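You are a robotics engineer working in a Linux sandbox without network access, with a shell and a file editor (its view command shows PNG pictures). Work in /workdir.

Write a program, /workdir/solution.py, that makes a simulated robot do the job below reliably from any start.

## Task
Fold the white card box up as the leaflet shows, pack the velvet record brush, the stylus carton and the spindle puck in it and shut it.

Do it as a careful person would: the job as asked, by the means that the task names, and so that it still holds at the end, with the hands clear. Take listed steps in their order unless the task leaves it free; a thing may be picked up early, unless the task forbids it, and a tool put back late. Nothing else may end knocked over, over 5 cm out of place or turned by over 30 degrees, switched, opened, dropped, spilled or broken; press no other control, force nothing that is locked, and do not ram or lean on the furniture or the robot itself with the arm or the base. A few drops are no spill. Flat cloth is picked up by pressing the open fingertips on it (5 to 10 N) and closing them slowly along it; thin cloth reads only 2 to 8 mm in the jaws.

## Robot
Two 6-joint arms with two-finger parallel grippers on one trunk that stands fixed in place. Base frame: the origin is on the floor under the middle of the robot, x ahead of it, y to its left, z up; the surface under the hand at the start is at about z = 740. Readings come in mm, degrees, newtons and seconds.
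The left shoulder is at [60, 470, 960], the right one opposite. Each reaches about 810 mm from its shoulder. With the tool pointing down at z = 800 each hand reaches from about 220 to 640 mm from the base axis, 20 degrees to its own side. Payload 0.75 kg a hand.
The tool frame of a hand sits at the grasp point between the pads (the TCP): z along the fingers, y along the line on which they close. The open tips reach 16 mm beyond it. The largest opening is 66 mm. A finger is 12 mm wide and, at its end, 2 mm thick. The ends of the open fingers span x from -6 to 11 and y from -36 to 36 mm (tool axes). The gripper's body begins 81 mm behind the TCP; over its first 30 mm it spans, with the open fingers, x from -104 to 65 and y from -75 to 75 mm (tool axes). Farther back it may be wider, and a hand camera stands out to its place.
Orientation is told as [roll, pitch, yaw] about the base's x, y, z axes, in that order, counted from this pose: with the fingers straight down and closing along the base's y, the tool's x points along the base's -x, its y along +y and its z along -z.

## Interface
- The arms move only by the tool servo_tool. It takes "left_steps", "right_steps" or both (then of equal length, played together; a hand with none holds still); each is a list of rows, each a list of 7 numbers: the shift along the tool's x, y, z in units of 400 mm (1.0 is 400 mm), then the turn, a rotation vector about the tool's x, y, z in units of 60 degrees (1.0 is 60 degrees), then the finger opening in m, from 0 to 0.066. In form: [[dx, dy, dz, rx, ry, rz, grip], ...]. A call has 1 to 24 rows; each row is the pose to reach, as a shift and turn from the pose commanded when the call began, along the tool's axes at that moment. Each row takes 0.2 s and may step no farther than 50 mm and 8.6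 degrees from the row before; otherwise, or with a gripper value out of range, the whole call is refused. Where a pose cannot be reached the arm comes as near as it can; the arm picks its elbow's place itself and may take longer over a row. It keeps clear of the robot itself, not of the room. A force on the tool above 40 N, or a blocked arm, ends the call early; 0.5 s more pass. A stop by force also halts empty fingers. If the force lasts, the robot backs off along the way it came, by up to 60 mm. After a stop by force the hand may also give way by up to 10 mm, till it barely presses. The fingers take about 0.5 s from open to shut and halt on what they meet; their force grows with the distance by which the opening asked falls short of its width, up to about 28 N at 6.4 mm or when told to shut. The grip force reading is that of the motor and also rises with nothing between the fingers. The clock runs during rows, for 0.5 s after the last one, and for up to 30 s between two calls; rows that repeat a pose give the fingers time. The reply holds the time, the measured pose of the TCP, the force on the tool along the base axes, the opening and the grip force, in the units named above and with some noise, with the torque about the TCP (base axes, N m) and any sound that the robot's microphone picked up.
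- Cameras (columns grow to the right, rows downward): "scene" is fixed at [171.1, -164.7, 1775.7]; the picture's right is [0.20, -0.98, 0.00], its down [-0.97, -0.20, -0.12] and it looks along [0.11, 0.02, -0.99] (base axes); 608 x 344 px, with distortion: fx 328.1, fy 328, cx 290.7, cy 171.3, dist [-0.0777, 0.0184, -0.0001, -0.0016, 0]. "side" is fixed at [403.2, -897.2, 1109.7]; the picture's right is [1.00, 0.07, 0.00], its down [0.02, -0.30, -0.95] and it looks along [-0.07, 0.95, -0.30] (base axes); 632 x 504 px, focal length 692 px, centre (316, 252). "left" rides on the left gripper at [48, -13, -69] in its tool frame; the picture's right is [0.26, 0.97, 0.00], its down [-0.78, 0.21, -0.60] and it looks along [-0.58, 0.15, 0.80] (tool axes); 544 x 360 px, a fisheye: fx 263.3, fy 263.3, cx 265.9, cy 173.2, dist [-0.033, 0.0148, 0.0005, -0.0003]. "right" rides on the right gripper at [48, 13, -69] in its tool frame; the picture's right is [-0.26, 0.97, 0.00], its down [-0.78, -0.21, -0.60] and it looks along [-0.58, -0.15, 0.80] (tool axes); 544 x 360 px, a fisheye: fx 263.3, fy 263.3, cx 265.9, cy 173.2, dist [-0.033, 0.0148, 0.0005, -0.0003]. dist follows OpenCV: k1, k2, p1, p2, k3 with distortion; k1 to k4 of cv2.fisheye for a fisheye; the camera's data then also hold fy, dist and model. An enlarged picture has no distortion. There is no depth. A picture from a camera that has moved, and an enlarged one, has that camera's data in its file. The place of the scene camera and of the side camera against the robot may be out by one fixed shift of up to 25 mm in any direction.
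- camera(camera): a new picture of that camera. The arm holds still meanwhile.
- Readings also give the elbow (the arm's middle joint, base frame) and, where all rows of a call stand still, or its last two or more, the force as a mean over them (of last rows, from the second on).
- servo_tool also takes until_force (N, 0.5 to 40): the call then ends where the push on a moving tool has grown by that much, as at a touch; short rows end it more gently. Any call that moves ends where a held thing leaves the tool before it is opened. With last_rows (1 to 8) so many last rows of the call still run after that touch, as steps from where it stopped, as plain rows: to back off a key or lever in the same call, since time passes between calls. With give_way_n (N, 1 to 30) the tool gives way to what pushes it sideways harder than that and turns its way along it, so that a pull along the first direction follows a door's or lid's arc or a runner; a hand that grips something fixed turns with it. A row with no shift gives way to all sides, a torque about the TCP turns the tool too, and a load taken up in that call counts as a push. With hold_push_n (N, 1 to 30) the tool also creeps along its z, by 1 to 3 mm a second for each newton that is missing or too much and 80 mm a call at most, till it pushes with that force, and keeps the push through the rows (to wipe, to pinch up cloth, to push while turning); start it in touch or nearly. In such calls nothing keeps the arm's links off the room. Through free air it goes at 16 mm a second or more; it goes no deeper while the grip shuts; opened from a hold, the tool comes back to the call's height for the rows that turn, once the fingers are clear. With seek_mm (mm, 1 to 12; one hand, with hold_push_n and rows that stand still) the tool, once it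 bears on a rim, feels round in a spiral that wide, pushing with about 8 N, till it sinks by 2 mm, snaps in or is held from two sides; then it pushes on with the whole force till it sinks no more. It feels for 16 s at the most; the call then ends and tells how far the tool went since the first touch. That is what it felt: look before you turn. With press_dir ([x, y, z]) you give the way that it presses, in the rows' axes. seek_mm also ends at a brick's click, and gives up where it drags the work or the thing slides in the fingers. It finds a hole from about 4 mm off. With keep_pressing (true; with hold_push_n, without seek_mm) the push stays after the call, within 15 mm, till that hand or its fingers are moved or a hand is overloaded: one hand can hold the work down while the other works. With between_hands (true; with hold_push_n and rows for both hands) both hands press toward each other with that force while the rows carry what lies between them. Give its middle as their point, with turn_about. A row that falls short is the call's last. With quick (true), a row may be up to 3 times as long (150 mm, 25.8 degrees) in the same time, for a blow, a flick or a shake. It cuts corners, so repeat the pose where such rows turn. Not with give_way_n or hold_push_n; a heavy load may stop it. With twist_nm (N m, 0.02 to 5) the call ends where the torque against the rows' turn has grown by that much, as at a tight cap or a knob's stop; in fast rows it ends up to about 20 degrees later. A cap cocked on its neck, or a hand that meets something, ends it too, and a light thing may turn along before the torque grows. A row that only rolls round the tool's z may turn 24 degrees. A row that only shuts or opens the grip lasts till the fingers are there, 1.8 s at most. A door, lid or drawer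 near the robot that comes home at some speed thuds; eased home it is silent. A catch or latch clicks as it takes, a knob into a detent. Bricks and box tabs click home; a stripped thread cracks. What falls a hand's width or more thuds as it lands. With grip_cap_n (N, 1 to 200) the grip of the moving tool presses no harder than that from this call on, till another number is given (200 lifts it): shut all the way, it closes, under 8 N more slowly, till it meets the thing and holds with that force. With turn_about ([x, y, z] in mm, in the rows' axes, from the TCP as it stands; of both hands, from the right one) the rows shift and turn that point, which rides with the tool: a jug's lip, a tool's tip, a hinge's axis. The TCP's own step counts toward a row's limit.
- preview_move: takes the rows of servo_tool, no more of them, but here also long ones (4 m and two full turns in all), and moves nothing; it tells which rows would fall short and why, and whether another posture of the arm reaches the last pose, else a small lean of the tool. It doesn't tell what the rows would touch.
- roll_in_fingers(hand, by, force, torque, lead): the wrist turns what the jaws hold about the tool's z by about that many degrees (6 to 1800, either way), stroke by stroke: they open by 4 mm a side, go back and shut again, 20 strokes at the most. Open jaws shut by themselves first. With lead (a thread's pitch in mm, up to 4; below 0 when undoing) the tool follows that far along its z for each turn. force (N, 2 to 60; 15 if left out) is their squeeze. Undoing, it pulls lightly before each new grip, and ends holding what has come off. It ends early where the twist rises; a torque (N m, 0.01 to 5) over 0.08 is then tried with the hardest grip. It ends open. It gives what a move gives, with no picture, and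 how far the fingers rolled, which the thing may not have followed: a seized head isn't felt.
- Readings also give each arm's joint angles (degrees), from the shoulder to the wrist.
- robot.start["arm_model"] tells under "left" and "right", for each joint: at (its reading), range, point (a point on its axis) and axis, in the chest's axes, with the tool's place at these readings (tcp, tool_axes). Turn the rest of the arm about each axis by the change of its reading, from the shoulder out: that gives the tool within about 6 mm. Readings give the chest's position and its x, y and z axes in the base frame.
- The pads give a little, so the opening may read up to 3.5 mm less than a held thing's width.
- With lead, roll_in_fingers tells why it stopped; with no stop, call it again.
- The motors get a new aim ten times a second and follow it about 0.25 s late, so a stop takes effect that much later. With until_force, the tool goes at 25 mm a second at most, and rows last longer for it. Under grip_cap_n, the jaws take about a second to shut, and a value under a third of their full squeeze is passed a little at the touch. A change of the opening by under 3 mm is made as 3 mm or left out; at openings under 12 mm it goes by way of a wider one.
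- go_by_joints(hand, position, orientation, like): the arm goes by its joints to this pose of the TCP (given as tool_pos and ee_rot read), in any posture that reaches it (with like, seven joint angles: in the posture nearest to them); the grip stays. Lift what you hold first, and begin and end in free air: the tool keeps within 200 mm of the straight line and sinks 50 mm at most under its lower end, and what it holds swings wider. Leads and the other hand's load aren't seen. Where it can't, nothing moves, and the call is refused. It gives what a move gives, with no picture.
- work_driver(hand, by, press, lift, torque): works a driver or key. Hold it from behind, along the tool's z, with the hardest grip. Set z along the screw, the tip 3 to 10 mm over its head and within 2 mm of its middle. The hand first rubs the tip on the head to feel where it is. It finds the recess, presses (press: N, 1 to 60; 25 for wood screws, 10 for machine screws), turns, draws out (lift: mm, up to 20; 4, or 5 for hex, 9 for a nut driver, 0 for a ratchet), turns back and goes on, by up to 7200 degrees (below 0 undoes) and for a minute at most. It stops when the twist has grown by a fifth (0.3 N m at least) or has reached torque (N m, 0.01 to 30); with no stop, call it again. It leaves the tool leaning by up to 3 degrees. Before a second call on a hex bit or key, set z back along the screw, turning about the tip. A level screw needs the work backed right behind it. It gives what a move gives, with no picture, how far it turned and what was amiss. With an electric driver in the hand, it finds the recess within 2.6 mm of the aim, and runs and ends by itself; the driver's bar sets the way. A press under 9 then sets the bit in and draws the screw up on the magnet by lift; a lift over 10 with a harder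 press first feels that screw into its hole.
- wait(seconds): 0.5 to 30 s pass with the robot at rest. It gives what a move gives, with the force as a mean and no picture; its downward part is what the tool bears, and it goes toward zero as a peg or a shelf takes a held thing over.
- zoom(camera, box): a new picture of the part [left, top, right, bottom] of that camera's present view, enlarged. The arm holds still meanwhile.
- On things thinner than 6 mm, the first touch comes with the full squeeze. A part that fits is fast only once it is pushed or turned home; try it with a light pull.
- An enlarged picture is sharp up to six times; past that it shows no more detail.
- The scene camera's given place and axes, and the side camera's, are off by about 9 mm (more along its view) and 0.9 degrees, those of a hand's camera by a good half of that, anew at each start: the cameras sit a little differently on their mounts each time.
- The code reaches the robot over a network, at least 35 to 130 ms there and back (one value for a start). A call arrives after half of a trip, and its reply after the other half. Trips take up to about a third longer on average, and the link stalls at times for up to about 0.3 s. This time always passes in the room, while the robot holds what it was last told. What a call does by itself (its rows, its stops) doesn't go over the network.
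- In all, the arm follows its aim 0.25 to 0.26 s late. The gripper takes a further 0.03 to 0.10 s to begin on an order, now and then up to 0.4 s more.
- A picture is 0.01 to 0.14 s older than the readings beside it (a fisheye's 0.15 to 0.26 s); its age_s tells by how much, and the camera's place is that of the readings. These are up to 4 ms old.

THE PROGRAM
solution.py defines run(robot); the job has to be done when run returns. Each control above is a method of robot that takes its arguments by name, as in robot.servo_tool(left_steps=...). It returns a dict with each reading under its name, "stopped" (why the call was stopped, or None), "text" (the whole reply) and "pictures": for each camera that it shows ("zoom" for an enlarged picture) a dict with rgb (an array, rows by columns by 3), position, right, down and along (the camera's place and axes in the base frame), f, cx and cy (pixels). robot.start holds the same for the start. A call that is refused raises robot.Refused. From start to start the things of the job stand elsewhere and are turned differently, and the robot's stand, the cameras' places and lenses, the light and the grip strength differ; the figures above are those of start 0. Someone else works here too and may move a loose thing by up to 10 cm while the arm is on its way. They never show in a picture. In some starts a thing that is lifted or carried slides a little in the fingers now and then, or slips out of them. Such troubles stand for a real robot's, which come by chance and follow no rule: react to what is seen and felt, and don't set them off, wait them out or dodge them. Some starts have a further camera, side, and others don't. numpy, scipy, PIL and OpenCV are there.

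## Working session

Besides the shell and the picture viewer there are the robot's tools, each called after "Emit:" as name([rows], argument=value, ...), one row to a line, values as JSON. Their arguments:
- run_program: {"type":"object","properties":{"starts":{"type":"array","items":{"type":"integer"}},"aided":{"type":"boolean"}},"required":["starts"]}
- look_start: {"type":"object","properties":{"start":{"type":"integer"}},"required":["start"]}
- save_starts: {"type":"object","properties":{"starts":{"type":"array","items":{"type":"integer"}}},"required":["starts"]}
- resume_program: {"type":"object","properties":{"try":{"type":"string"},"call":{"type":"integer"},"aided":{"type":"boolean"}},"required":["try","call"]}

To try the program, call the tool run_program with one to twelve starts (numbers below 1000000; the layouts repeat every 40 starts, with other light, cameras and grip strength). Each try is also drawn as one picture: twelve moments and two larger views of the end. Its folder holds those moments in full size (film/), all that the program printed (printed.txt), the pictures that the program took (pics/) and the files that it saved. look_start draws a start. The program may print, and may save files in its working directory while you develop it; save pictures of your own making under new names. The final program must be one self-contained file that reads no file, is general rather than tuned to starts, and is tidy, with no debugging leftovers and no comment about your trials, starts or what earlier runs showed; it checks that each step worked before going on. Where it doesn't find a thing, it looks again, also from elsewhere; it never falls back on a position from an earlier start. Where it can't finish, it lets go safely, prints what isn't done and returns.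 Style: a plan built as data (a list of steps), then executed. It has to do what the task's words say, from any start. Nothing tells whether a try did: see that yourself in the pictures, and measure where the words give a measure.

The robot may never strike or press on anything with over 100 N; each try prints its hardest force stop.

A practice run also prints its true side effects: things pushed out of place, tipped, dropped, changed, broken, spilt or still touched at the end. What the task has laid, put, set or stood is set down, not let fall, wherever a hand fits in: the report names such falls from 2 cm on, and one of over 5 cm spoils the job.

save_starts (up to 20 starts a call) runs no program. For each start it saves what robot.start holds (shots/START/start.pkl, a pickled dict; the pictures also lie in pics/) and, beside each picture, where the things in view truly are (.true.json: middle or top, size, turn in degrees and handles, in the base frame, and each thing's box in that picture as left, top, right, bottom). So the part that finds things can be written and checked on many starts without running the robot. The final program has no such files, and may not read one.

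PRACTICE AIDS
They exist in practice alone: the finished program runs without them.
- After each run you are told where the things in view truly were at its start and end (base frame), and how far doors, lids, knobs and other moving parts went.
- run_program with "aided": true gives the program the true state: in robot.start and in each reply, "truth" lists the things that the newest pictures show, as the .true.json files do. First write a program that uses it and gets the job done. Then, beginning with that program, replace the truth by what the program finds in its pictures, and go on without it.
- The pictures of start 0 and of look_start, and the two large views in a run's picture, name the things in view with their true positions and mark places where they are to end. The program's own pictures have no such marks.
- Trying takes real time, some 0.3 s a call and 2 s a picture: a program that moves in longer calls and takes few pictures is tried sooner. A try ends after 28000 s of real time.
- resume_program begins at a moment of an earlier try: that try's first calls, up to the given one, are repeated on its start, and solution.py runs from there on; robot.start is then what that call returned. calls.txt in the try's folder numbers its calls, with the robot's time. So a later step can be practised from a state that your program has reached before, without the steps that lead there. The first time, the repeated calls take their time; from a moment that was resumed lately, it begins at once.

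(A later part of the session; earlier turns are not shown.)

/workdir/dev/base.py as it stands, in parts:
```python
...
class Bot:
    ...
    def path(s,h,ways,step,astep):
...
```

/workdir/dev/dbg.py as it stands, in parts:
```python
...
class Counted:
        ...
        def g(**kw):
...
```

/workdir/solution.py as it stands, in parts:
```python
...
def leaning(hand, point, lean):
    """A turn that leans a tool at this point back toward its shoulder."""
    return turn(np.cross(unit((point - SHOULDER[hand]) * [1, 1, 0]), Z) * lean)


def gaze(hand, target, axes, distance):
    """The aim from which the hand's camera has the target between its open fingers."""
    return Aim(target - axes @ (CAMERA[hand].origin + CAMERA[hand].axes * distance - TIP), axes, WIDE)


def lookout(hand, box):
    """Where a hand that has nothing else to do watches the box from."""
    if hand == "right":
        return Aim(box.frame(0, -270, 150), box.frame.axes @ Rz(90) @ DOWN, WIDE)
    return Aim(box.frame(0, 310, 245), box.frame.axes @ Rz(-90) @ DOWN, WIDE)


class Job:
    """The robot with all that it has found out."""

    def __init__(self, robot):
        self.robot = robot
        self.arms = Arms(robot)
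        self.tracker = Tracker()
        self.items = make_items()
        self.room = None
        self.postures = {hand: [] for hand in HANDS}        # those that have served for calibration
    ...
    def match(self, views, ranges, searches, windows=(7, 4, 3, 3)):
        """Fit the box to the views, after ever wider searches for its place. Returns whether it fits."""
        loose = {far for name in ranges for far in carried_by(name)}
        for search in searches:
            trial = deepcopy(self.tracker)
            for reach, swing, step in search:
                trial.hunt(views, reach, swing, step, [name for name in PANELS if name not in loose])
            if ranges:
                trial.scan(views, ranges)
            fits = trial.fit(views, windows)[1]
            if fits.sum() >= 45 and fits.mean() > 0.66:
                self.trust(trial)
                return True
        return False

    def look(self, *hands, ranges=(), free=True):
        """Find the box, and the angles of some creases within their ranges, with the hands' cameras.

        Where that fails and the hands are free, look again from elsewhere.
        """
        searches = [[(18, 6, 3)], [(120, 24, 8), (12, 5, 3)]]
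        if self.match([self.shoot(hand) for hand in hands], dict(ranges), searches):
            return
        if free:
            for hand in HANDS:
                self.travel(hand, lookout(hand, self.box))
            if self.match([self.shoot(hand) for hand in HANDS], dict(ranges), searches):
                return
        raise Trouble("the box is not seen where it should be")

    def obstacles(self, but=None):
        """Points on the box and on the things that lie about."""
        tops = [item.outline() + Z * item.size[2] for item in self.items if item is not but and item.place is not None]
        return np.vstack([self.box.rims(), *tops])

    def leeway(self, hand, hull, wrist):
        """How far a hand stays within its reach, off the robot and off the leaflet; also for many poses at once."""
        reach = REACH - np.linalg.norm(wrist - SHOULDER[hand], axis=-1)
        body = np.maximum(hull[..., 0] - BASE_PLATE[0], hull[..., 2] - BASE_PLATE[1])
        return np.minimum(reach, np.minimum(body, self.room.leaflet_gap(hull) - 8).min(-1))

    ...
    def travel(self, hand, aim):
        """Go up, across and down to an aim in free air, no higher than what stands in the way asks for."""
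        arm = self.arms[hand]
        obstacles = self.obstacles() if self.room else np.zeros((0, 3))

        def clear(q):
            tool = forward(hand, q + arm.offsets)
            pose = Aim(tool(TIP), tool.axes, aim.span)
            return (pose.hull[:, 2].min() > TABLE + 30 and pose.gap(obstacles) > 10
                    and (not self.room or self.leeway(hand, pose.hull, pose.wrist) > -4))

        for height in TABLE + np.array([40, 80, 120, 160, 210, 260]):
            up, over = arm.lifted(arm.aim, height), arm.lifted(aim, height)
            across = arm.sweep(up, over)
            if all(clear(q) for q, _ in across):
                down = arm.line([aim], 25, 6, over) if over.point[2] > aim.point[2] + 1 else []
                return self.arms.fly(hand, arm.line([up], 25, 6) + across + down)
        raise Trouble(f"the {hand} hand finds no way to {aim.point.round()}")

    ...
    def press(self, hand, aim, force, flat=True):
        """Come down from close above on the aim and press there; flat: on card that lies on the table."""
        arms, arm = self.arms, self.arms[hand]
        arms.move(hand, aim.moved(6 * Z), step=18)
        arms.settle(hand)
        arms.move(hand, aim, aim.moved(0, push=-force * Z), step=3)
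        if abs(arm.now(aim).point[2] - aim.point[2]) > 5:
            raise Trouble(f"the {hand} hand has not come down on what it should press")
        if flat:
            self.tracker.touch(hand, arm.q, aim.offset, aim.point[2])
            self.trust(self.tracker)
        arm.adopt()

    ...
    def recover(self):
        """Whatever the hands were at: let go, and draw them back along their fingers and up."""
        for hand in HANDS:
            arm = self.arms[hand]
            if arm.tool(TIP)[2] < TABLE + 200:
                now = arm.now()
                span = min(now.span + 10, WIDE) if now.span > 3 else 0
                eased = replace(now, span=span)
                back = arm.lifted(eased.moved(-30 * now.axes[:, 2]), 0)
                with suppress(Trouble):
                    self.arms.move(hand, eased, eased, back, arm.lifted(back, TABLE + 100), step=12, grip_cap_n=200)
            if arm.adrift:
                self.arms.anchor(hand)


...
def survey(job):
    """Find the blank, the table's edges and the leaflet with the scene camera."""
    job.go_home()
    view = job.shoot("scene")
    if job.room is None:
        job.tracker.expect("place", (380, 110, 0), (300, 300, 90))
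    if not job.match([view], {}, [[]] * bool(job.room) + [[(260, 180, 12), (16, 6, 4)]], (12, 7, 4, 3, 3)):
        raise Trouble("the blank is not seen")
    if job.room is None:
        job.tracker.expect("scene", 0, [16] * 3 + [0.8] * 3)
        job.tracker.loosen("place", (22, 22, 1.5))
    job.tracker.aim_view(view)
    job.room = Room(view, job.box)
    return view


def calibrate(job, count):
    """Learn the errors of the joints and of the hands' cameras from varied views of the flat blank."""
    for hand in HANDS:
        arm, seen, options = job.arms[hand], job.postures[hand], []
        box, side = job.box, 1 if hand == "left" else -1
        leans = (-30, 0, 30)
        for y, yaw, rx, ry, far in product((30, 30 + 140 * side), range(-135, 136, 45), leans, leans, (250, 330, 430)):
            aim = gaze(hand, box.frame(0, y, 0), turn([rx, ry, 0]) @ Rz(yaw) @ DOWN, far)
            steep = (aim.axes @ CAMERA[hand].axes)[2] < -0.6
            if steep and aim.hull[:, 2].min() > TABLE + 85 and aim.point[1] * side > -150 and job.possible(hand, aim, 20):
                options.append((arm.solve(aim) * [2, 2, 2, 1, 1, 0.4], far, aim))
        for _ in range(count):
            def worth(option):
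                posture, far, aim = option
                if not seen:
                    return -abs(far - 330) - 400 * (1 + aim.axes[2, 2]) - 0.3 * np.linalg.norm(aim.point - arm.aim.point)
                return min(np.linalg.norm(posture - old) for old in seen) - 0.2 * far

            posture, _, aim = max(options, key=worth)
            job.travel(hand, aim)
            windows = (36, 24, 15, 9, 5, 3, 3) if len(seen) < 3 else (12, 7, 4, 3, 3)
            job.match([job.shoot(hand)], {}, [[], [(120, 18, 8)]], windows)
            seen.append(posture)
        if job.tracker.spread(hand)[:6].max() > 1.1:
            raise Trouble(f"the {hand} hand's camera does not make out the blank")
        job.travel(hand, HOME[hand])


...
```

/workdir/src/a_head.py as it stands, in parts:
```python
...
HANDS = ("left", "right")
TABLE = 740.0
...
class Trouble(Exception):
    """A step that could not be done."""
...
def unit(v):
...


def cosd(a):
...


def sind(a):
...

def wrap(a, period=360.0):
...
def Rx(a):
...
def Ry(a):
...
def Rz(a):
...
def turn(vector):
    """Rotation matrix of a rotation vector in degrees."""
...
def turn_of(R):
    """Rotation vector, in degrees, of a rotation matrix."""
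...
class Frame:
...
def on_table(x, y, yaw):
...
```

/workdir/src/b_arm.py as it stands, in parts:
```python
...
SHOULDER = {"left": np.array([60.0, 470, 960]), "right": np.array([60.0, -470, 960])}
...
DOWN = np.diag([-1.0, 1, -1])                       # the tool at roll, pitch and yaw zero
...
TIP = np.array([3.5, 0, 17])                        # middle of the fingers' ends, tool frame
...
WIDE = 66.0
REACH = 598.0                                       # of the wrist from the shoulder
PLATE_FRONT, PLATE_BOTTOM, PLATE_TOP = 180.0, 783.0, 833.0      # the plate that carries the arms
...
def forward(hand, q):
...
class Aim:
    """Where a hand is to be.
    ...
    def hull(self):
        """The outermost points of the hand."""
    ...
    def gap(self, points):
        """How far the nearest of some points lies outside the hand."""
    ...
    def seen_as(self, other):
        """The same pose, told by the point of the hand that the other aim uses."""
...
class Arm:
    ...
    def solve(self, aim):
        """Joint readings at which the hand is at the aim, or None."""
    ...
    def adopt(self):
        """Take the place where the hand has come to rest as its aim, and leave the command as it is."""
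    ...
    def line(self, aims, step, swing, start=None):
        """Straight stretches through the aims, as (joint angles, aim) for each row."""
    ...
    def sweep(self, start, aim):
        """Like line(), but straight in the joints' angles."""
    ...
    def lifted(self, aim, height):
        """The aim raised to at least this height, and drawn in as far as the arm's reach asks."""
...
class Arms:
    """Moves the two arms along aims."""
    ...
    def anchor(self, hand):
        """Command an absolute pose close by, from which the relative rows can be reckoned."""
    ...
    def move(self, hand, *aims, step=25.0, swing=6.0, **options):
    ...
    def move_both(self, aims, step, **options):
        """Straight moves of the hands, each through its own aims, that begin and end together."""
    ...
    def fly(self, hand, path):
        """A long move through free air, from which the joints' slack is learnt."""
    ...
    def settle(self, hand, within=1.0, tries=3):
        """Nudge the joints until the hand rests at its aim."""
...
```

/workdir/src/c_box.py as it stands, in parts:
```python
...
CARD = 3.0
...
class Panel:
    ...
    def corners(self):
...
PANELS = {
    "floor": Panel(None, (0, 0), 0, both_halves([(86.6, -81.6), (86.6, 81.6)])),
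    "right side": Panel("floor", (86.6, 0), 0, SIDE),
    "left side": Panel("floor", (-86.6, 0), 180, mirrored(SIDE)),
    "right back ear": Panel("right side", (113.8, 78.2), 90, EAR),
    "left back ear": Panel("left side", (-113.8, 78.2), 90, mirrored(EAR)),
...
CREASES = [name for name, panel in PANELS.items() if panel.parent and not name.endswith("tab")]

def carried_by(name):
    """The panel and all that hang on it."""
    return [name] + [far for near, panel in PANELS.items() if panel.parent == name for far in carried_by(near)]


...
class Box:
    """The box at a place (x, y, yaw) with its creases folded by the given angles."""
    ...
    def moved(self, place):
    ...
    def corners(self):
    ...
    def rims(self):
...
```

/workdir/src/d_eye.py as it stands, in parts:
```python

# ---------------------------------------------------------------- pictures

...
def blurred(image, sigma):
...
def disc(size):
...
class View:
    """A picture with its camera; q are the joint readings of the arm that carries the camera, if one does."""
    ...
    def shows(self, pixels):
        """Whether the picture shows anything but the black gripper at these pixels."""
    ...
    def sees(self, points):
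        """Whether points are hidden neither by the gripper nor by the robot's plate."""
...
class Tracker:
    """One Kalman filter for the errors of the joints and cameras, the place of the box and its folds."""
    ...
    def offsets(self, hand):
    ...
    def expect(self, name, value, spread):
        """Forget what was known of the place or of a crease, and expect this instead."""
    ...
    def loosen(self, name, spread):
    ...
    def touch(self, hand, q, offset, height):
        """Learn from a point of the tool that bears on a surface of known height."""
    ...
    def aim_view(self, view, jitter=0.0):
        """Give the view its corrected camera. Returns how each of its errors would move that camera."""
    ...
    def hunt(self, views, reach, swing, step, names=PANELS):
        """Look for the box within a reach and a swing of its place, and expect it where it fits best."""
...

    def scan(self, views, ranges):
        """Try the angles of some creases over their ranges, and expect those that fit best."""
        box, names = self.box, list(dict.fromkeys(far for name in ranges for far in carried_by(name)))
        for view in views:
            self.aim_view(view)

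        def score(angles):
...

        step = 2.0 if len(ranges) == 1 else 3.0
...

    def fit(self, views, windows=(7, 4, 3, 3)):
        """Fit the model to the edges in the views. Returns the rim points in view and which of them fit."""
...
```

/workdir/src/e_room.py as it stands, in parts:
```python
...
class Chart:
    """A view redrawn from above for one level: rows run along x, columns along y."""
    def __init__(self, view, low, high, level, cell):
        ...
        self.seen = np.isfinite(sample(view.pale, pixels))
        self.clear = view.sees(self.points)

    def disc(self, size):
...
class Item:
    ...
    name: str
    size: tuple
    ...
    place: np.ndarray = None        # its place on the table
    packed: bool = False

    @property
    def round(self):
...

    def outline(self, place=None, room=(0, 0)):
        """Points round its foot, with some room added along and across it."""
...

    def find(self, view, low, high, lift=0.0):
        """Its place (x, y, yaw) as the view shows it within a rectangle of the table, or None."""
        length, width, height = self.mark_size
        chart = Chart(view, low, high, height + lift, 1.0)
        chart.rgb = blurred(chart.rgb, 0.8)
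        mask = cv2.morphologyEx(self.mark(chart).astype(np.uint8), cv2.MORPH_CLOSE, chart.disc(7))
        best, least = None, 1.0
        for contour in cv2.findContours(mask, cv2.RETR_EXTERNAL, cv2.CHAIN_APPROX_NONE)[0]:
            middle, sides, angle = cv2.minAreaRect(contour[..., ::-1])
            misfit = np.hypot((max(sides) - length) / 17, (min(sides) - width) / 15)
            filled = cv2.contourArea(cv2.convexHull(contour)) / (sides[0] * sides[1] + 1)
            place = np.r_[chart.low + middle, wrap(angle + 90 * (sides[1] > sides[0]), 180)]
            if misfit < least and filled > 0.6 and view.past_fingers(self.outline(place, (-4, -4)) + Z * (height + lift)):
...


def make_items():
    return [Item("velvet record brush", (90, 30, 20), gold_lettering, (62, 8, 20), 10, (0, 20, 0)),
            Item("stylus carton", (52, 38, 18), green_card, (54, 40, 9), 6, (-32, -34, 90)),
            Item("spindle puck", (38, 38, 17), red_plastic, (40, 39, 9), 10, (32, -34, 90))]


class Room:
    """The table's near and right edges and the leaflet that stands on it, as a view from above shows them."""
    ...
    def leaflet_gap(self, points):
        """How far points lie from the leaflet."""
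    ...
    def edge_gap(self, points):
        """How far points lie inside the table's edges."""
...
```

```bash
cd /workdir && python3 - <<'E'
import sys; sys.path.insert(0,'dev'); from sub import sub
sub('src/d_eye.py','''    def scan(self, views, ranges):
        """Try the angles of some creases over their ranges, and expect those that fit best."""
        box, names = self.box, list(dict.fromkeys(far for name in ranges for far in carried_by(name)))
''','''    def scan(self, views, ranges, unknown=()):
        """Try the angles of some creases together over their ranges, and expect those that fit best."""
        box, names = self.box, [name for name in carried_by(*ranges) if name not in unknown]
''')
sub('src/c_box.py','''def carried_by(name):
    """The panel and all that hang on it."""
    return [name] + [far for near, panel in PANELS.items() if panel.parent == name for far in carried_by(near)]
''','''def carried_by(*names):
    """These panels and all that hang on them."""
    found = []
    for name, panel in PANELS.items():
        if name in names or panel.parent in found:
            found.append(name)
    return found
''')
sub('src/e_room.py','''    def find(self, view, low, high, lift=0.0):
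        """Its place (x, y, yaw) as the view shows it within a rectangle of the table, or None."""
        length, width, height = self.mark_size
        chart = Chart(view, low, high, height + lift, 1.0)
        chart.rgb = blurred(chart.rgb, 0.8)
        mask = cv2.morphologyEx(self.mark(chart).astype(np.uint8), cv2.MORPH_CLOSE, chart.disc(7))
''','''    def find(self, view, room, middle, reach, lift=0.0):
        """Its place (x, y, yaw) as the view shows it on the table within a reach of some middle, or None."""
        length, width, height = self.mark_size
        chart = Chart(view, np.subtract(middle[:2], reach), np.add(middle[:2], reach), height + lift, 1.0)
        chart.rgb = blurred(chart.rgb, 0.8)
        mask = self.mark(chart) & (room.edge_gap(chart.points) > -15) & (room.leaflet_gap(chart.points) > 0)
        mask = cv2.morphologyEx(mask.astype(np.uint8), cv2.MORPH_CLOSE, chart.disc(7))
''')
sub('src/e_room.py','''            middle, sides, angle = cv2.minAreaRect(contour[..., ::-1])
''','''            spot, sides, angle = cv2.minAreaRect(contour[..., ::-1])
''')
sub('src/e_room.py','''np.r_[chart.low + middle, wrap(angle + 90 * (sides[1] > sides[0]), 180)]''','''np.r_[chart.low + spot, 0 if self.round else wrap(angle + 90 * (sides[1] > sides[0]), 180)]''')
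sub('src/e_room.py','''    packed: bool = False
''','''    level: float = 0.0              # of what it stands on
''')
sub('src/e_room.py','(0, 20, 0))','(0, 22, 0))')
sub('src/e_room.py','(-32, -34, 90)','(-30, -32, 90)')
sub('src/e_room.py','(32, -34, 90)','(30, -32, 90)')
sub('src/e_room.py','''        self.clear = view.sees(self.points)
''','')
E
cat > src/f_job.py <<'E'


# ---------------------------------------------------------------- looking and moving about

HOME = {"left": Aim(np.array([330.0, 430, 990]), DOWN, WIDE), "right": Aim(np.array([330.0, -430, 990]), DOWN, WIDE)}
CAMERA = {"left": Frame(np.array([48.0, -13, -69]), unit([-0.52, 0.13, 0.85])),
          "right": Frame(np.array([48.0, 13, -69]), unit([-0.52, -0.13, 0.85]))}
NEAR_BY, FAR_OFF, ANYWHERE = [(18, 6, 3)], [(120, 24, 8), (12, 5, 3)], [(260, 180, 12), (16, 6, 4)]


def other(hand):
    return HANDS[hand == "left"]


def fingertip(point, axes, span=0.0):
    """The fingers with their lowest corner at a point."""
    return Aim(point, axes, span, corner=float(np.clip(-axes[2, 0] * 30, -1, 1)))


def leaning(hand, point, lean):
    """A turn that leans a tool at this point back toward its shoulder."""
    return turn(np.cross(unit((point - SHOULDER[hand]) * [1, 1, 0]), Z) * lean)


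def gaze(hand, target, axes, distance):
    """The aim from which the hand's camera has the target between its open fingers."""
    return Aim(target - axes @ (CAMERA[hand].origin + CAMERA[hand].axes * distance - TIP), axes, WIDE)


def lookout(hand, box):
    """Where a hand that has nothing else to do watches the box from."""
    frame = on_table(*np.clip(box.place, (330, -30, 0), (410, 110, 0)))
    if hand == "right":
        return Aim(frame(0, -270, 150), Rz(90) @ DOWN, WIDE)
    return Aim(frame(0, 310, 245), Rz(-90) @ DOWN, WIDE)


def apart(place, another):
    """By how much two places differ, at about a hand's breadth from their middle."""
    return np.linalg.norm((np.asarray(place) - another) * [1, 1, 1.5])


class Job:
    """The robot with all that it has found out."""

    def __init__(self, robot):
        self.robot = robot
        self.arms = Arms(robot)
        self.tracker = Tracker()
        self.items = make_items()
        self.room = None
        self.calibrated = set()

    @property
    def box(self):
        return self.tracker.box

    def trust(self, tracker):
        self.tracker = tracker
        for hand in HANDS:
            self.arms[hand].offsets = tracker.offsets(hand)

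    def shoot(self, camera):
        picture = self.robot.camera(camera=camera)["pictures"][camera]
        view = View(camera, picture, self.arms[camera].q if camera in HANDS else None)
        self.tracker.aim_view(view)
        return view

    def match(self, views, ranges, searches, windows=(7, 4, 3, 3)):
        """Fit the box to the views, after ever wider searches for its place. Returns whether it fits.

        Each of the ranges names creases that have moved, with the least and the most that their angles may be.
        """
        unknown = [carried_by(*(name for group in ranges[i:] for name in group)) for i in range(len(ranges) + 1)]
        for search in searches:
            trial = deepcopy(self.tracker)
            for name in CREASES:
                trial.loosen(name, 1.5 * (abs(self.box.angle[name]) > 4))
            for reach, swing, step in search:
                trial.hunt(views, reach, swing, step, [name for name in PANELS if name not in unknown[0]])
            for group, later in zip(ranges, unknown[1:]):
                trial.scan(views, group, later)
            fits = trial.fit(views, windows)[1]
            if fits.sum() >= 45 and fits.mean() > 0.66:
                self.trust(trial)
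                return True
        return False

    def look(self, *hands, ranges=()):
        """Find the box, and the angles of some creases within their ranges, with the hands' cameras."""
        views = [self.shoot(hand) for hand in hands]
        if not self.match(views, ranges, [NEAR_BY, FAR_OFF]):
            raise Trouble("the box is not seen where it should be")
        return views

    def watch(self, *hands):
        for hand in hands:
            self.travel(hand, lookout(hand, self.box))

    def look_again(self, ranges=()):
        """Find the box from the lookouts, if need be after a search of the whole table."""
        self.watch(*HANDS)
        with suppress(Trouble):
            return self.look(*HANDS, ranges=ranges)
        self.go_home()
        self.match([self.shoot("scene")], ranges, [FAR_OFF, ANYWHERE])
        self.watch(*HANDS)
        return self.look(*HANDS, ranges=ranges)

    def obstacles(self, but=None):
        """Points on the box and on the things that lie about."""
        tops = [item.outline() + Z * (item.level + item.size[2])
                for item in self.items if item is not but and item.place is not None]
        return np.vstack([self.box.rims(), *tops])

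    def leeway(self, hand, hull, wrist):
        """How far a hand stays within its reach, off the robot and off the leaflet; also for many poses at once."""
        reach = REACH - np.linalg.norm(wrist - SHOULDER[hand], axis=-1)
        plate = np.maximum(hull[..., 0] - PLATE_FRONT, hull[..., 2] - PLATE_TOP) - 25
        pillar = np.linalg.norm((hull - SHOULDER[hand])[..., :2], axis=-1) - 150
        return np.minimum(reach, np.min([plate, pillar, self.room.leaflet_gap(hull) - 8], axis=0).min(-1))

    def possible(self, hand, aim, spare=0.0):
        if self.leeway(hand, aim.hull, aim.wrist) < spare or aim.hull[2:, 2].min() < TABLE + 20:
            return False
        q = self.arms[hand].solve(aim)
        return q is not None and q[4] > 12

    def travel(self, hand, aim):
        """Go up, across and down to an aim in free air, no higher than what stands in the way asks for."""
        arm = self.arms[hand]
        start = arm.aim.seen_as(aim)
        if np.linalg.norm(start.point - aim.point) + np.linalg.norm(turn_of(start.axes.T @ aim.axes)) < 1:
            return
        obstacles = self.obstacles() if self.room else np.zeros((0, 3))

        def clear(q):
            tool = forward(hand, q + arm.offsets)
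            pose = Aim(tool(TIP), tool.axes, aim.span)
            return (pose.hull[:, 2].min() > TABLE + 30 and pose.gap(obstacles) > 10
                    and (not self.room or self.leeway(hand, pose.hull, pose.wrist) > -8))

        for height in TABLE + np.array([40, 80, 120, 160, 210, 260]):
            up, over = arm.lifted(arm.aim, height), arm.lifted(aim, height)
            across = arm.sweep(up, over)
            if all(clear(q) for q, _ in across):
                down = arm.line([aim], 25, 6, over) if np.linalg.norm(over.point - aim.point) > 1 else []
                return self.arms.fly(hand, arm.line([up], 25, 6) + across + down)
        raise Trouble(f"the {hand} hand finds no way to {aim.point.round()}")

    def go_home(self):
        for hand in HANDS:
            self.travel(hand, HOME[hand])

    def hover(self, hand, aim, height=95.0):
        """Go high over an aim, and open the fingers so that the camera sees past them."""
        self.travel(hand, self.arms[hand].lifted(replace(aim, span=WIDE, finger=0, point=aim.tool(TIP)), TABLE + height))

    def approach(self, hand, aim, *watchers, height=95.0):
        """Go over an aim, and make sure that the box has stayed where it was."""
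        before, start = self.box.place, self.arms[hand].tool.origin
        self.hover(hand, aim, height)
        if np.linalg.norm(self.arms[hand].tool.origin - start) > 45:
            self.look(hand, *watchers)
        if apart(before, self.box.place) > 15:
            raise Trouble("the box has been moved")

    def press(self, hand, aim, force, flat=True):
        """Come straight down on the aim and press there; flat: on card that lies on the table."""
        arms, arm = self.arms, self.arms[hand]
        self.travel(hand, aim.moved(6 * Z))
        arms.settle(hand)
        arms.move(hand, aim, aim.moved(0, push=-force * Z), step=3)
        if abs(arm.now(aim).point[2] - aim.point[2]) > 5:
            raise Trouble(f"the {hand} hand has not come down on what it should press")
        if flat:
            self.tracker.touch(hand, arm.q, aim.offset, aim.point[2])
            self.trust(self.tracker)
        arm.adopt()

    def let_go(self, *hands, shifts=(25 * Z,)):
        """Ease the push of the hands and take them away."""
        eased = {hand: self.arms[hand].aim.moved(0, push=np.zeros(3)) for hand in hands}
        self.arms.move_both({hand: [aim, *map(aim.moved, shifts)] for hand, aim in eased.items()}, 15)
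        for hand in hands:
            self.arms[hand].bias[:] = 0

    def recover(self):
        """Whatever the hands were at: let go, and draw them back along their fingers and up."""
        for hand in HANDS:
            arm = self.arms[hand]
            arm.bias[:] = 0
            if arm.tool(TIP)[2] < TABLE + 140:
                now = arm.now()
                eased = replace(now, span=min(now.span + 10, WIDE) if now.span > 3 else 0)
                back = arm.lifted(eased.moved(-30 * now.axes[:, 2]), 0)
                with suppress(Trouble):
                    self.arms.move(hand, eased, eased, back, arm.lifted(back, TABLE + 100), step=12, grip_cap_n=200)
        for hand in HANDS:
            if self.arms[hand].adrift:
                self.arms.anchor(hand)


# ---------------------------------------------------------------- steps, and the first of them

class Step:
    """A step of the plan. It is tried until done() holds, with the box where the hands can take up its poses()."""

    title = ""
    station = None      # where the box lies best for it
    ranges = ()         # the creases that it moves, with the angles at which a try that breaks off may leave them

    def poses(self, box):
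        """The poses, as (hand, aim), that the step takes up round a box."""
        return []

    def done(self, job):
        raise NotImplementedError

    def do(self, job):
        raise NotImplementedError


class Survey(Step):
    title = "find the blank, the table's edges and the leaflet"

    def done(self, job):
        return job.room is not None

    def do(self, job):
        job.go_home()
        view = job.shoot("scene")
        job.tracker.expect("place", (380, 110, 0), (300, 300, 90))
        if not job.match([view], (), [ANYWHERE], (12, 7, 4, 3, 3)):
            raise Trouble("the blank is not seen")
        job.tracker.expect("scene", 0, [16] * 3 + [0.8] * 3)
        job.tracker.loosen("place", (22, 22, 1.5))
        job.tracker.aim_view(view)
        job.room = Room(view, job.box)


@dataclass
class Calibrate(Step):
    """Learn the errors of an arm's joints and of its camera from varied views of the flat blank."""
    hand: str

    @property
    def title(self):
        return f"calibrate the {self.hand} hand"

    def done(self, job):
        return self.hand in job.calibrated

    def options(self, job):
        hand, side, leans = self.hand, 1 if self.hand == "left" else -1, (-30, 0, 30)
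        for y, yaw, rx, ry, far in product((30, 30 + 140 * side), range(-135, 136, 45), leans, leans, (250, 330, 430)):
            aim = gaze(hand, job.box.frame(0, y, 0), turn([rx, ry, 0]) @ Rz(yaw) @ DOWN, far)
            steep = (aim.axes @ CAMERA[hand].axes)[2] < -0.6
            free = (aim.hull.min(0) > [PLATE_FRONT + 40, -np.inf, TABLE + 85]).all() and aim.point[1] * side > -150
            if steep and free and job.possible(hand, aim, 20):
                yield job.arms[hand].solve(aim) * [2, 2, 2, 1, 1, 0.4], far, aim

    def do(self, job):
        hand, options, tried, good = self.hand, list(self.options(job)), [], 0

        def worth(option):
            posture, far, aim = option
            if not tried:
                return -abs(far - 330) - 400 * (1 + aim.axes[2, 2]) - 0.3 * np.linalg.norm(aim.point - HOME[hand].point)
            return min(np.linalg.norm(posture - old) for old in tried) - 0.2 * far

        job.go_home()
        while good < 6 and len(tried) < min(10, len(options)):
            posture, _, aim = max(options, key=worth)
            tried.append(posture)
            job.travel(hand, aim)
            windows = (36, 24, 15, 9, 5, 3, 3) if good < 3 else (12, 7, 4, 3, 3)
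            good += job.match([job.shoot(hand)], (), [[], [(120, 18, 8)]], windows)
        job.go_home()
        if good < 4:
            raise Trouble(f"the {hand} hand's camera does not make out the blank")
        job.calibrated.add(hand)
E
cat > src/g_items.py <<'E'


# ---------------------------------------------------------------- carrying the things

def take_stock(job):
    """Chart the table and find what things the scene camera shows."""
    job.go_home()
    view = job.shoot("scene")
    if job.match([view], (), [[], FAR_OFF], (12, 7, 4, 3, 3)) and max(job.box.angle.values()) < 4:
        job.room = Room(view, job.box)
    for item in job.items:
        notice(job, item, view, (440, -170), 340)


def notice(job, item, view, middle, reach):
    """Take the place of an item from a view, if that shows it."""
    place = item.find(view, job.room, middle, reach)
    if place is None:
        return False
    item.level = CARD * (abs(job.box.frame.local(on_table(*place).origin)[:2]) < 80).all()
    if item.level:
        finer = item.find(view, job.room, place, 60, item.level)
        place = place if finer is None else finer
    if item.place is not None:
        place[2] = item.place[2] + wrap(place[2] - item.place[2], 180)
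    item.place = place
    return True


def spot(job, item):
    """Find an item anywhere: with the scene camera, or else with the right hand's from several places."""
    item.place = None
    take_stock(job)
    for x, y in [(420, -200), (330, -300), (520, -260), (330, -80), (520, -40), job.box.place[:2]]:
        views = (gaze("right", np.array([x, y, TABLE]), Rz(yaw) @ DOWN, 330) for yaw in (45, 0, 90, -45, 135))
        aim = next((aim for aim in views if job.possible("right", aim, 10)), None)
        if item.place is None and aim:
            job.travel("right", aim)
            notice(job, item, job.shoot("right"), (x, y), 200)
    if item.place is None:
        raise Trouble(f"the {item.name} is not seen")


@dataclass
class Grip:
    """How the right hand holds an item: turned against its length, rolled across the fingers, pitched along them."""
    item: Item
    turned: float
    roll: float
    pitch: float

    @property
    def width(self):
        return self.item.size[self.turned % 180 == 0] / cosd(self.roll)

    def aim(self, place, level, play=0.0, **rest):
        span = min(self.width + play, WIDE)
        point = np.array([*place[:2], TABLE + level + (3.5 if self.roll else 5) + span * abs(sind(self.roll)) / 2])
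        return replace(fingertip(point, Rz(place[2] + self.turned) @ Rx(self.roll) @ Ry(self.pitch) @ DOWN, span), **rest)

    def fits(self, job, place, level, play, obstacles):
        aim = self.aim(place, level, play)
        return job.possible("right", aim) and aim.gap(obstacles[obstacles[:, 2] > aim.point[2] - 1]) > 3

    def way(self, target, level, obstacles):
        """Aims that carry the item to above a target, no higher than what stands in the way asks for."""
        item = self.item
        places = np.linspace(item.place, target, int(apart(item.place, target) / 15) + 2)
        near = np.linalg.norm(places[:, None, :2] - obstacles[:, :2], axis=2) < np.hypot(*item.size[:2]) / 2 + 22
        heights = np.where(near, obstacles[:, 2] - TABLE, max(item.level, level)).max(1) + 10
        heights = np.maximum.accumulate([max(heights[i:] - 22 * np.arange(len(heights) - i)) for i in range(len(heights))])
        return [self.aim(place, height, grip=0) for place, height in zip(places, heights)]


def choose_grip(job, item, targets, level, upright):
    """The most upright grip that takes the item from its place to one of the targets, with that target."""
    obstacles, symmetry = job.obstacles(item), 45 if item.round else 180
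    turns = range(0, 360, 45 if item.round else 180 if upright or item.size[0] > 54 else 90)
    rolls = (0,) if upright or item.round else (0, 8, -8, 15, -15)
    grips = [Grip(item, *way) for way in product(turns, rolls, range(-40, 41, 8))]
    for grip in sorted(grips, key=lambda g: 3 * abs(g.roll) + abs(g.pitch) + g.width / 2):
        if not grip.fits(job, item.place, item.level, 20, obstacles):
            continue
        for x, y, yaw in targets:
            turning = sorted(wrap(yaw - item.place[2] + np.arange(0, 360, symmetry)), key=abs)
            for target in (np.array([x, y, item.place[2] + by]) for by in turning if abs(by) < 140):
                if grip.fits(job, target, level, 10, obstacles):
                    way = grip.way(target, level, obstacles)
                    if all(job.possible("right", aim, -4) for aim in way):
                        if abs(np.diff([job.arms["right"].solve(aim) for aim in way], axis=0)).max() < 30:
                            return grip, target
    raise Trouble(f"no grip takes the {item.name} to where it should go")


def pick_up(job, item, targets, level, upright):
    """Close the right hand on an item that is to go to one of the targets. Returns the grip and the target."""
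    arms, arm = job.arms, job.arms["right"]
    if item.place is None:
        spot(job, item)
    for _ in range(4):
        grip, target = choose_grip(job, item, targets, level, upright)
        before = item.place
        job.hover("right", grip.aim(item.place, item.level), 80)
        view = job.shoot("right")
        if not (notice(job, item, view, before, 70) or notice(job, item, view, before, 170)):
            spot(job, item)
        elif apart(before, item.place) < 12:
            break
    else:
        raise Trouble(f"the {item.name} does not stay where it was seen")
    aim = grip.aim(item.place, item.level, 20)
    job.travel("right", aim.moved(22 * Z))
    arms.settle("right", 1.5)
    arms.move("right", aim, step=7)
    if arm.now(aim).point[2] > aim.point[2] + 5:
        raise Trouble(f"a finger has come down on the {item.name}")
    arms.move("right", grip.aim(item.place, item.level, grip=0), rest=8, grip_cap_n=item.squeeze)
    if not -6 < arm.opening - grip.width < 4:
        raise Trouble(f"the fingers have missed the {item.name}")
    return grip, target


def set_down(job, grip, target, level):
    """Lower the held item on to its target, let it go and see where it has come to lie."""
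    item, arms = grip.item, job.arms
    arms.move("right", grip.aim(target, level + 8, grip=0), step=15)
    arms.move("right", grip.aim(target, level - 1, grip=0), step=4)
    free = grip.aim(target, level, 10)
    arms.move("right", free, rest=2, grip_cap_n=200)
    item.place, item.level = target, level
    arms.move("right", arms["right"].lifted(free, TABLE + 80), step=15)
    job.hover("right", free, 90)
    if not notice(job, item, job.shoot("right"), target, 110):
        spot(job, item)


def move_item(job, item, targets, level=0.0):
    """Carry an item to the first of the targets that will do; those at a level above the table are in the box."""
    box = job.box
    grip, target = pick_up(job, item, targets, level, upright=level > 0)
    way = grip.way(target, level, job.obstacles(item))
    job.arms.move("right", *way, step=16)
    if level and not (job.match([job.shoot("left")], (), [NEAR_BY, FAR_OFF]) and apart(box.place, job.box.place) < 7):
        job.arms.move("right", *way[::-1], step=16)
        set_down(job, grip, item.place, item.level)
        raise Trouble("the box has been moved")
    set_down(job, grip, target, level)
E
cat > src/h_station.py <<'E'


# ---------------------------------------------------------------- sliding the box to where the hands reach it

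SIDE_STATION, MAIN_STATION = (398, 70, 5), (398, 2, 3)
STATIONS = np.array(list(product(range(340, 441, 4), range(-34, 111, 4), range(-9, 22, 3))), float)
WORK_AREA = [(140, -139), (88, -197), (45, -275)]       # half widths and front ends, of the blank and the hand before it


def placed(places, points):
    """Where points given round a box at the origin lie for each of many places of the box."""
    c, s, (x, y, z) = cosd(places[:, 2:]), sind(places[:, 2:]), np.atleast_2d(points).T
    return np.dstack([places[:, :1] + c * x - s * y, places[:, 1:2] + s * x + c * y, z + 0 * c])


def work_gap(places, points):
    """How far points keep out of the area that the work needs, for the worst of some places of the box."""
    local = np.array([on_table(*place).local(points) for place in places])
    return np.min([np.maximum(abs(local[..., 0]) - half, front - local[..., 1]) for half, front in WORK_AREA], axis=(0, 1))


def margins(job, step, places):
    """How much room the step has to spare with the box at each of the places."""
    box, room = job.box.moved((0, 0, 0)), job.room
    gaps = [room.leaflet_gap(placed(places, box.corners())).min(1) - 8,
            room.edge_gap(placed(places, box.frame(PANELS["floor"].corners))).min(1)]
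    for hand, aim in step.poses(box):
        gaps.append(job.leeway(hand, placed(places, aim.hull), placed(places, aim.wrist)[:, 0]))
    return np.min(gaps, axis=0)


def best_station(job, step):
    """The place for the box at which the step has most room, and that room."""
    spare = margins(job, step, STATIONS)
    best = (np.minimum(spare, 12) - 0.05 * np.linalg.norm((STATIONS - step.station) * [1, 1, 2], axis=1)).argmax()
    return STATIONS[best], spare[best]


def in_the_way(job, item, places):
    return not item.level and work_gap(places, item.outline()).min() < 12


def park(job, item, places):
    """Set an item down within easy reach, clear of the box at all these places."""
    spots = np.array(list(product(range(270, 600, 15), range(-480, -120, 15), (0, 45, 90, 135))), float)
    spots = spots[np.linalg.norm(spots[:, :2] - SHOULDER["right"][:2], axis=1) < 570]
    foot, berth = (placed(spots, item.outline((0, 0, 0), room)) for room in ((0, 0), (8, 24)))
    gaps = [work_gap(places, foot).min(1) - 22, job.room.edge_gap(foot).min(1) - 12,
            job.room.leaflet_gap(berth).min(1) - 30]
    for another in job.items:
        if another is not item and another.place is not None:
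            edges = another.outline(room=(4, 12))[::2, :2]
            gaps.append(np.linalg.norm(berth[:, ::2, None, :2] - edges, axis=3).min((1, 2)) - 8)
            gaps.append(np.linalg.norm(spots[:, :2] - another.place[:2], axis=1) - 70)
    spare = np.min(gaps, axis=0)
    cost = np.linalg.norm(spots[:, :2] - item.place[:2], axis=1) - 8 * np.minimum(spare, 15)
    move_item(job, item, [spots[i] for i in np.argsort(cost) if spare[i] > 0][:40])


def slide_contacts(job, hand, target):
    """Aims at which the shut fingers can press on flat card and stay on it while the box goes to the target."""
    box, obstacles, found = job.box, job.obstacles(), []
    ends = [Box(place).frame for place in (box.place, target)]
    for name, y, wide in (("lid", 235, 55), ("lid", 175, 55), ("back wall", 108, 55), ("floor", 45, 45), ("floor", 0, 45),
                          ("floor", -45, 45), ("front wall", -108, 60), ("inner wall", -168, 60)):
        if box.panel(name).axes[2, 2] < cosd(5) or box.panel(name).origin[2] > TABLE + 5:
            continue
        for x in (0, -wide, wide):
            points = [end(x, y, CARD) for end in ends]
            for lean in (0, 10, -10, 20, -20, 30):
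                aims = [fingertip(point, leaning(hand, points[0], lean) @ DOWN) for point in points]
                if (all(job.possible(hand, aim, 3) and job.room.edge_gap(aim.point) > 12 for aim in aims)
                        and aims[0].gap(obstacles[obstacles[:, 2] > TABLE + 8]) > 6):
                    found.append((abs(lean) + abs(x) / 10, aims))
                    break
    return found


def slide(job, target):
    """Press on the card with both hands and slide it to the target; with one alone it cannot be turned."""
    arms, start = job.arms, job.box.place
    contacts = {hand: slide_contacts(job, hand, target) for hand in HANDS}
    choices = []
    for (cost, left), (more, right) in product(*contacts.values()):
        spread = left[0].point[1] - right[0].point[1]
        if spread > 100 and min(min(a.gap(b.hull), b.gap(a.hull)) for a, b in zip(left, right)) > 25:
            choices.append((cost + more - 0.15 * min(spread, 300), {"left": left[0], "right": right[0]}))
    if not choices:
        target = np.r_[start[:2] + unit(target[:2] - start[:2]) * min(np.linalg.norm(target[:2] - start[:2]), 80), start[2]]
        choices = [(cost, {hand: aims[0]}) for hand in HANDS for cost, aims in slide_contacts(job, hand, target)]
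    if not choices:
        raise Trouble("no hand can slide the box")
    aims = min(choices, key=lambda choice: choice[0])[1]
    for hand in HANDS:
        if hand in aims:
            job.hover(hand, aims[hand], 110)
        else:
            job.travel(hand, HOME[hand])
    job.look(*aims)
    if apart(start, job.box.place) > 15:
        raise Trouble("the box has been moved")
    for hand, aim in aims.items():
        job.press(hand, aim, 14)
    frames = [on_table(*place) for place in np.linspace(job.box.place, target, int(apart(start, target) / 7) + 2)]
    paths = {}
    for hand in aims:
        held = arms[hand].aim
        points = np.array([frame(frames[0].local(held.point)) for frame in frames])
        paths[hand] = [replace(held, point=point, push=held.push + 6 * unit(way))
                       for point, way in zip(points, np.gradient(points, axis=0))]
    arms.move_both(paths, 20, rest=2)
    short = {hand: (path[-1].point - arms[hand].now(path[-1]).point) * [1, 1, 0] for hand, path in paths.items()}
    if max(map(np.linalg.norm, short.values())) > 2.5:
        arms.move_both({hand: [path[-1].moved(np.clip(short[hand], -15, 15))] for hand, path in paths.items()}, 4, rest=2)
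    job.tracker.expect("place", target, (8, 8, 3))
    job.let_go(*aims)
    for hand in aims:
        job.hover(hand, arms[hand].aim, 130)
    job.look(*aims)


def bring(job, step):
    """Slide the box, if need be, to where the step can be done, and clear away what lies in the way."""
    for _ in range(6):
        here = job.box.place
        target, spare = best_station(job, step)
        stays = margins(job, step, here[None])[0] >= min(0, spare - 4) and apart(here, step.station) < 90
        places = [here] if stays else np.linspace(here, target, 6)
        blocking = [item for item in job.items if item.place is not None and in_the_way(job, item, places)]
        if blocking:
            job.travel("left", HOME["left"])
            park(job, blocking[0], [*places, MAIN_STATION])
        elif stays:
            return
        else:
            slide(job, target)
    raise Trouble("the box does not get to where the hands reach it")


class MakeRoom(Step):
    """Set aside what lies where the blank is to be folded, or where the hand could not take it upright later."""

    title = "make room for folding"

    def places(self, job):
        stations = [best_station(job, step)[0] for step in PLAN if step.station]
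        return [*np.linspace(job.box.place, stations[0], 6), *stations]

    def awkward(self, job):
        places = self.places(job)
        for item in job.items:
            reach = np.linalg.norm(item.place[:2] - SHOULDER["right"][:2])
            if in_the_way(job, item, places) or reach > 585 or item.place[0] < 262:
                yield item

    def done(self, job):
        return all(item.place is not None for item in job.items) and not any(self.awkward(job))

    def do(self, job):
        take_stock(job)
        for item in job.items:
            if item.place is None:
                spot(job, item)
        for item in sorted(self.awkward(job), key=lambda item: item.place[1]):
            park(job, item, self.places(job))
E
```

```text
(no output)
```

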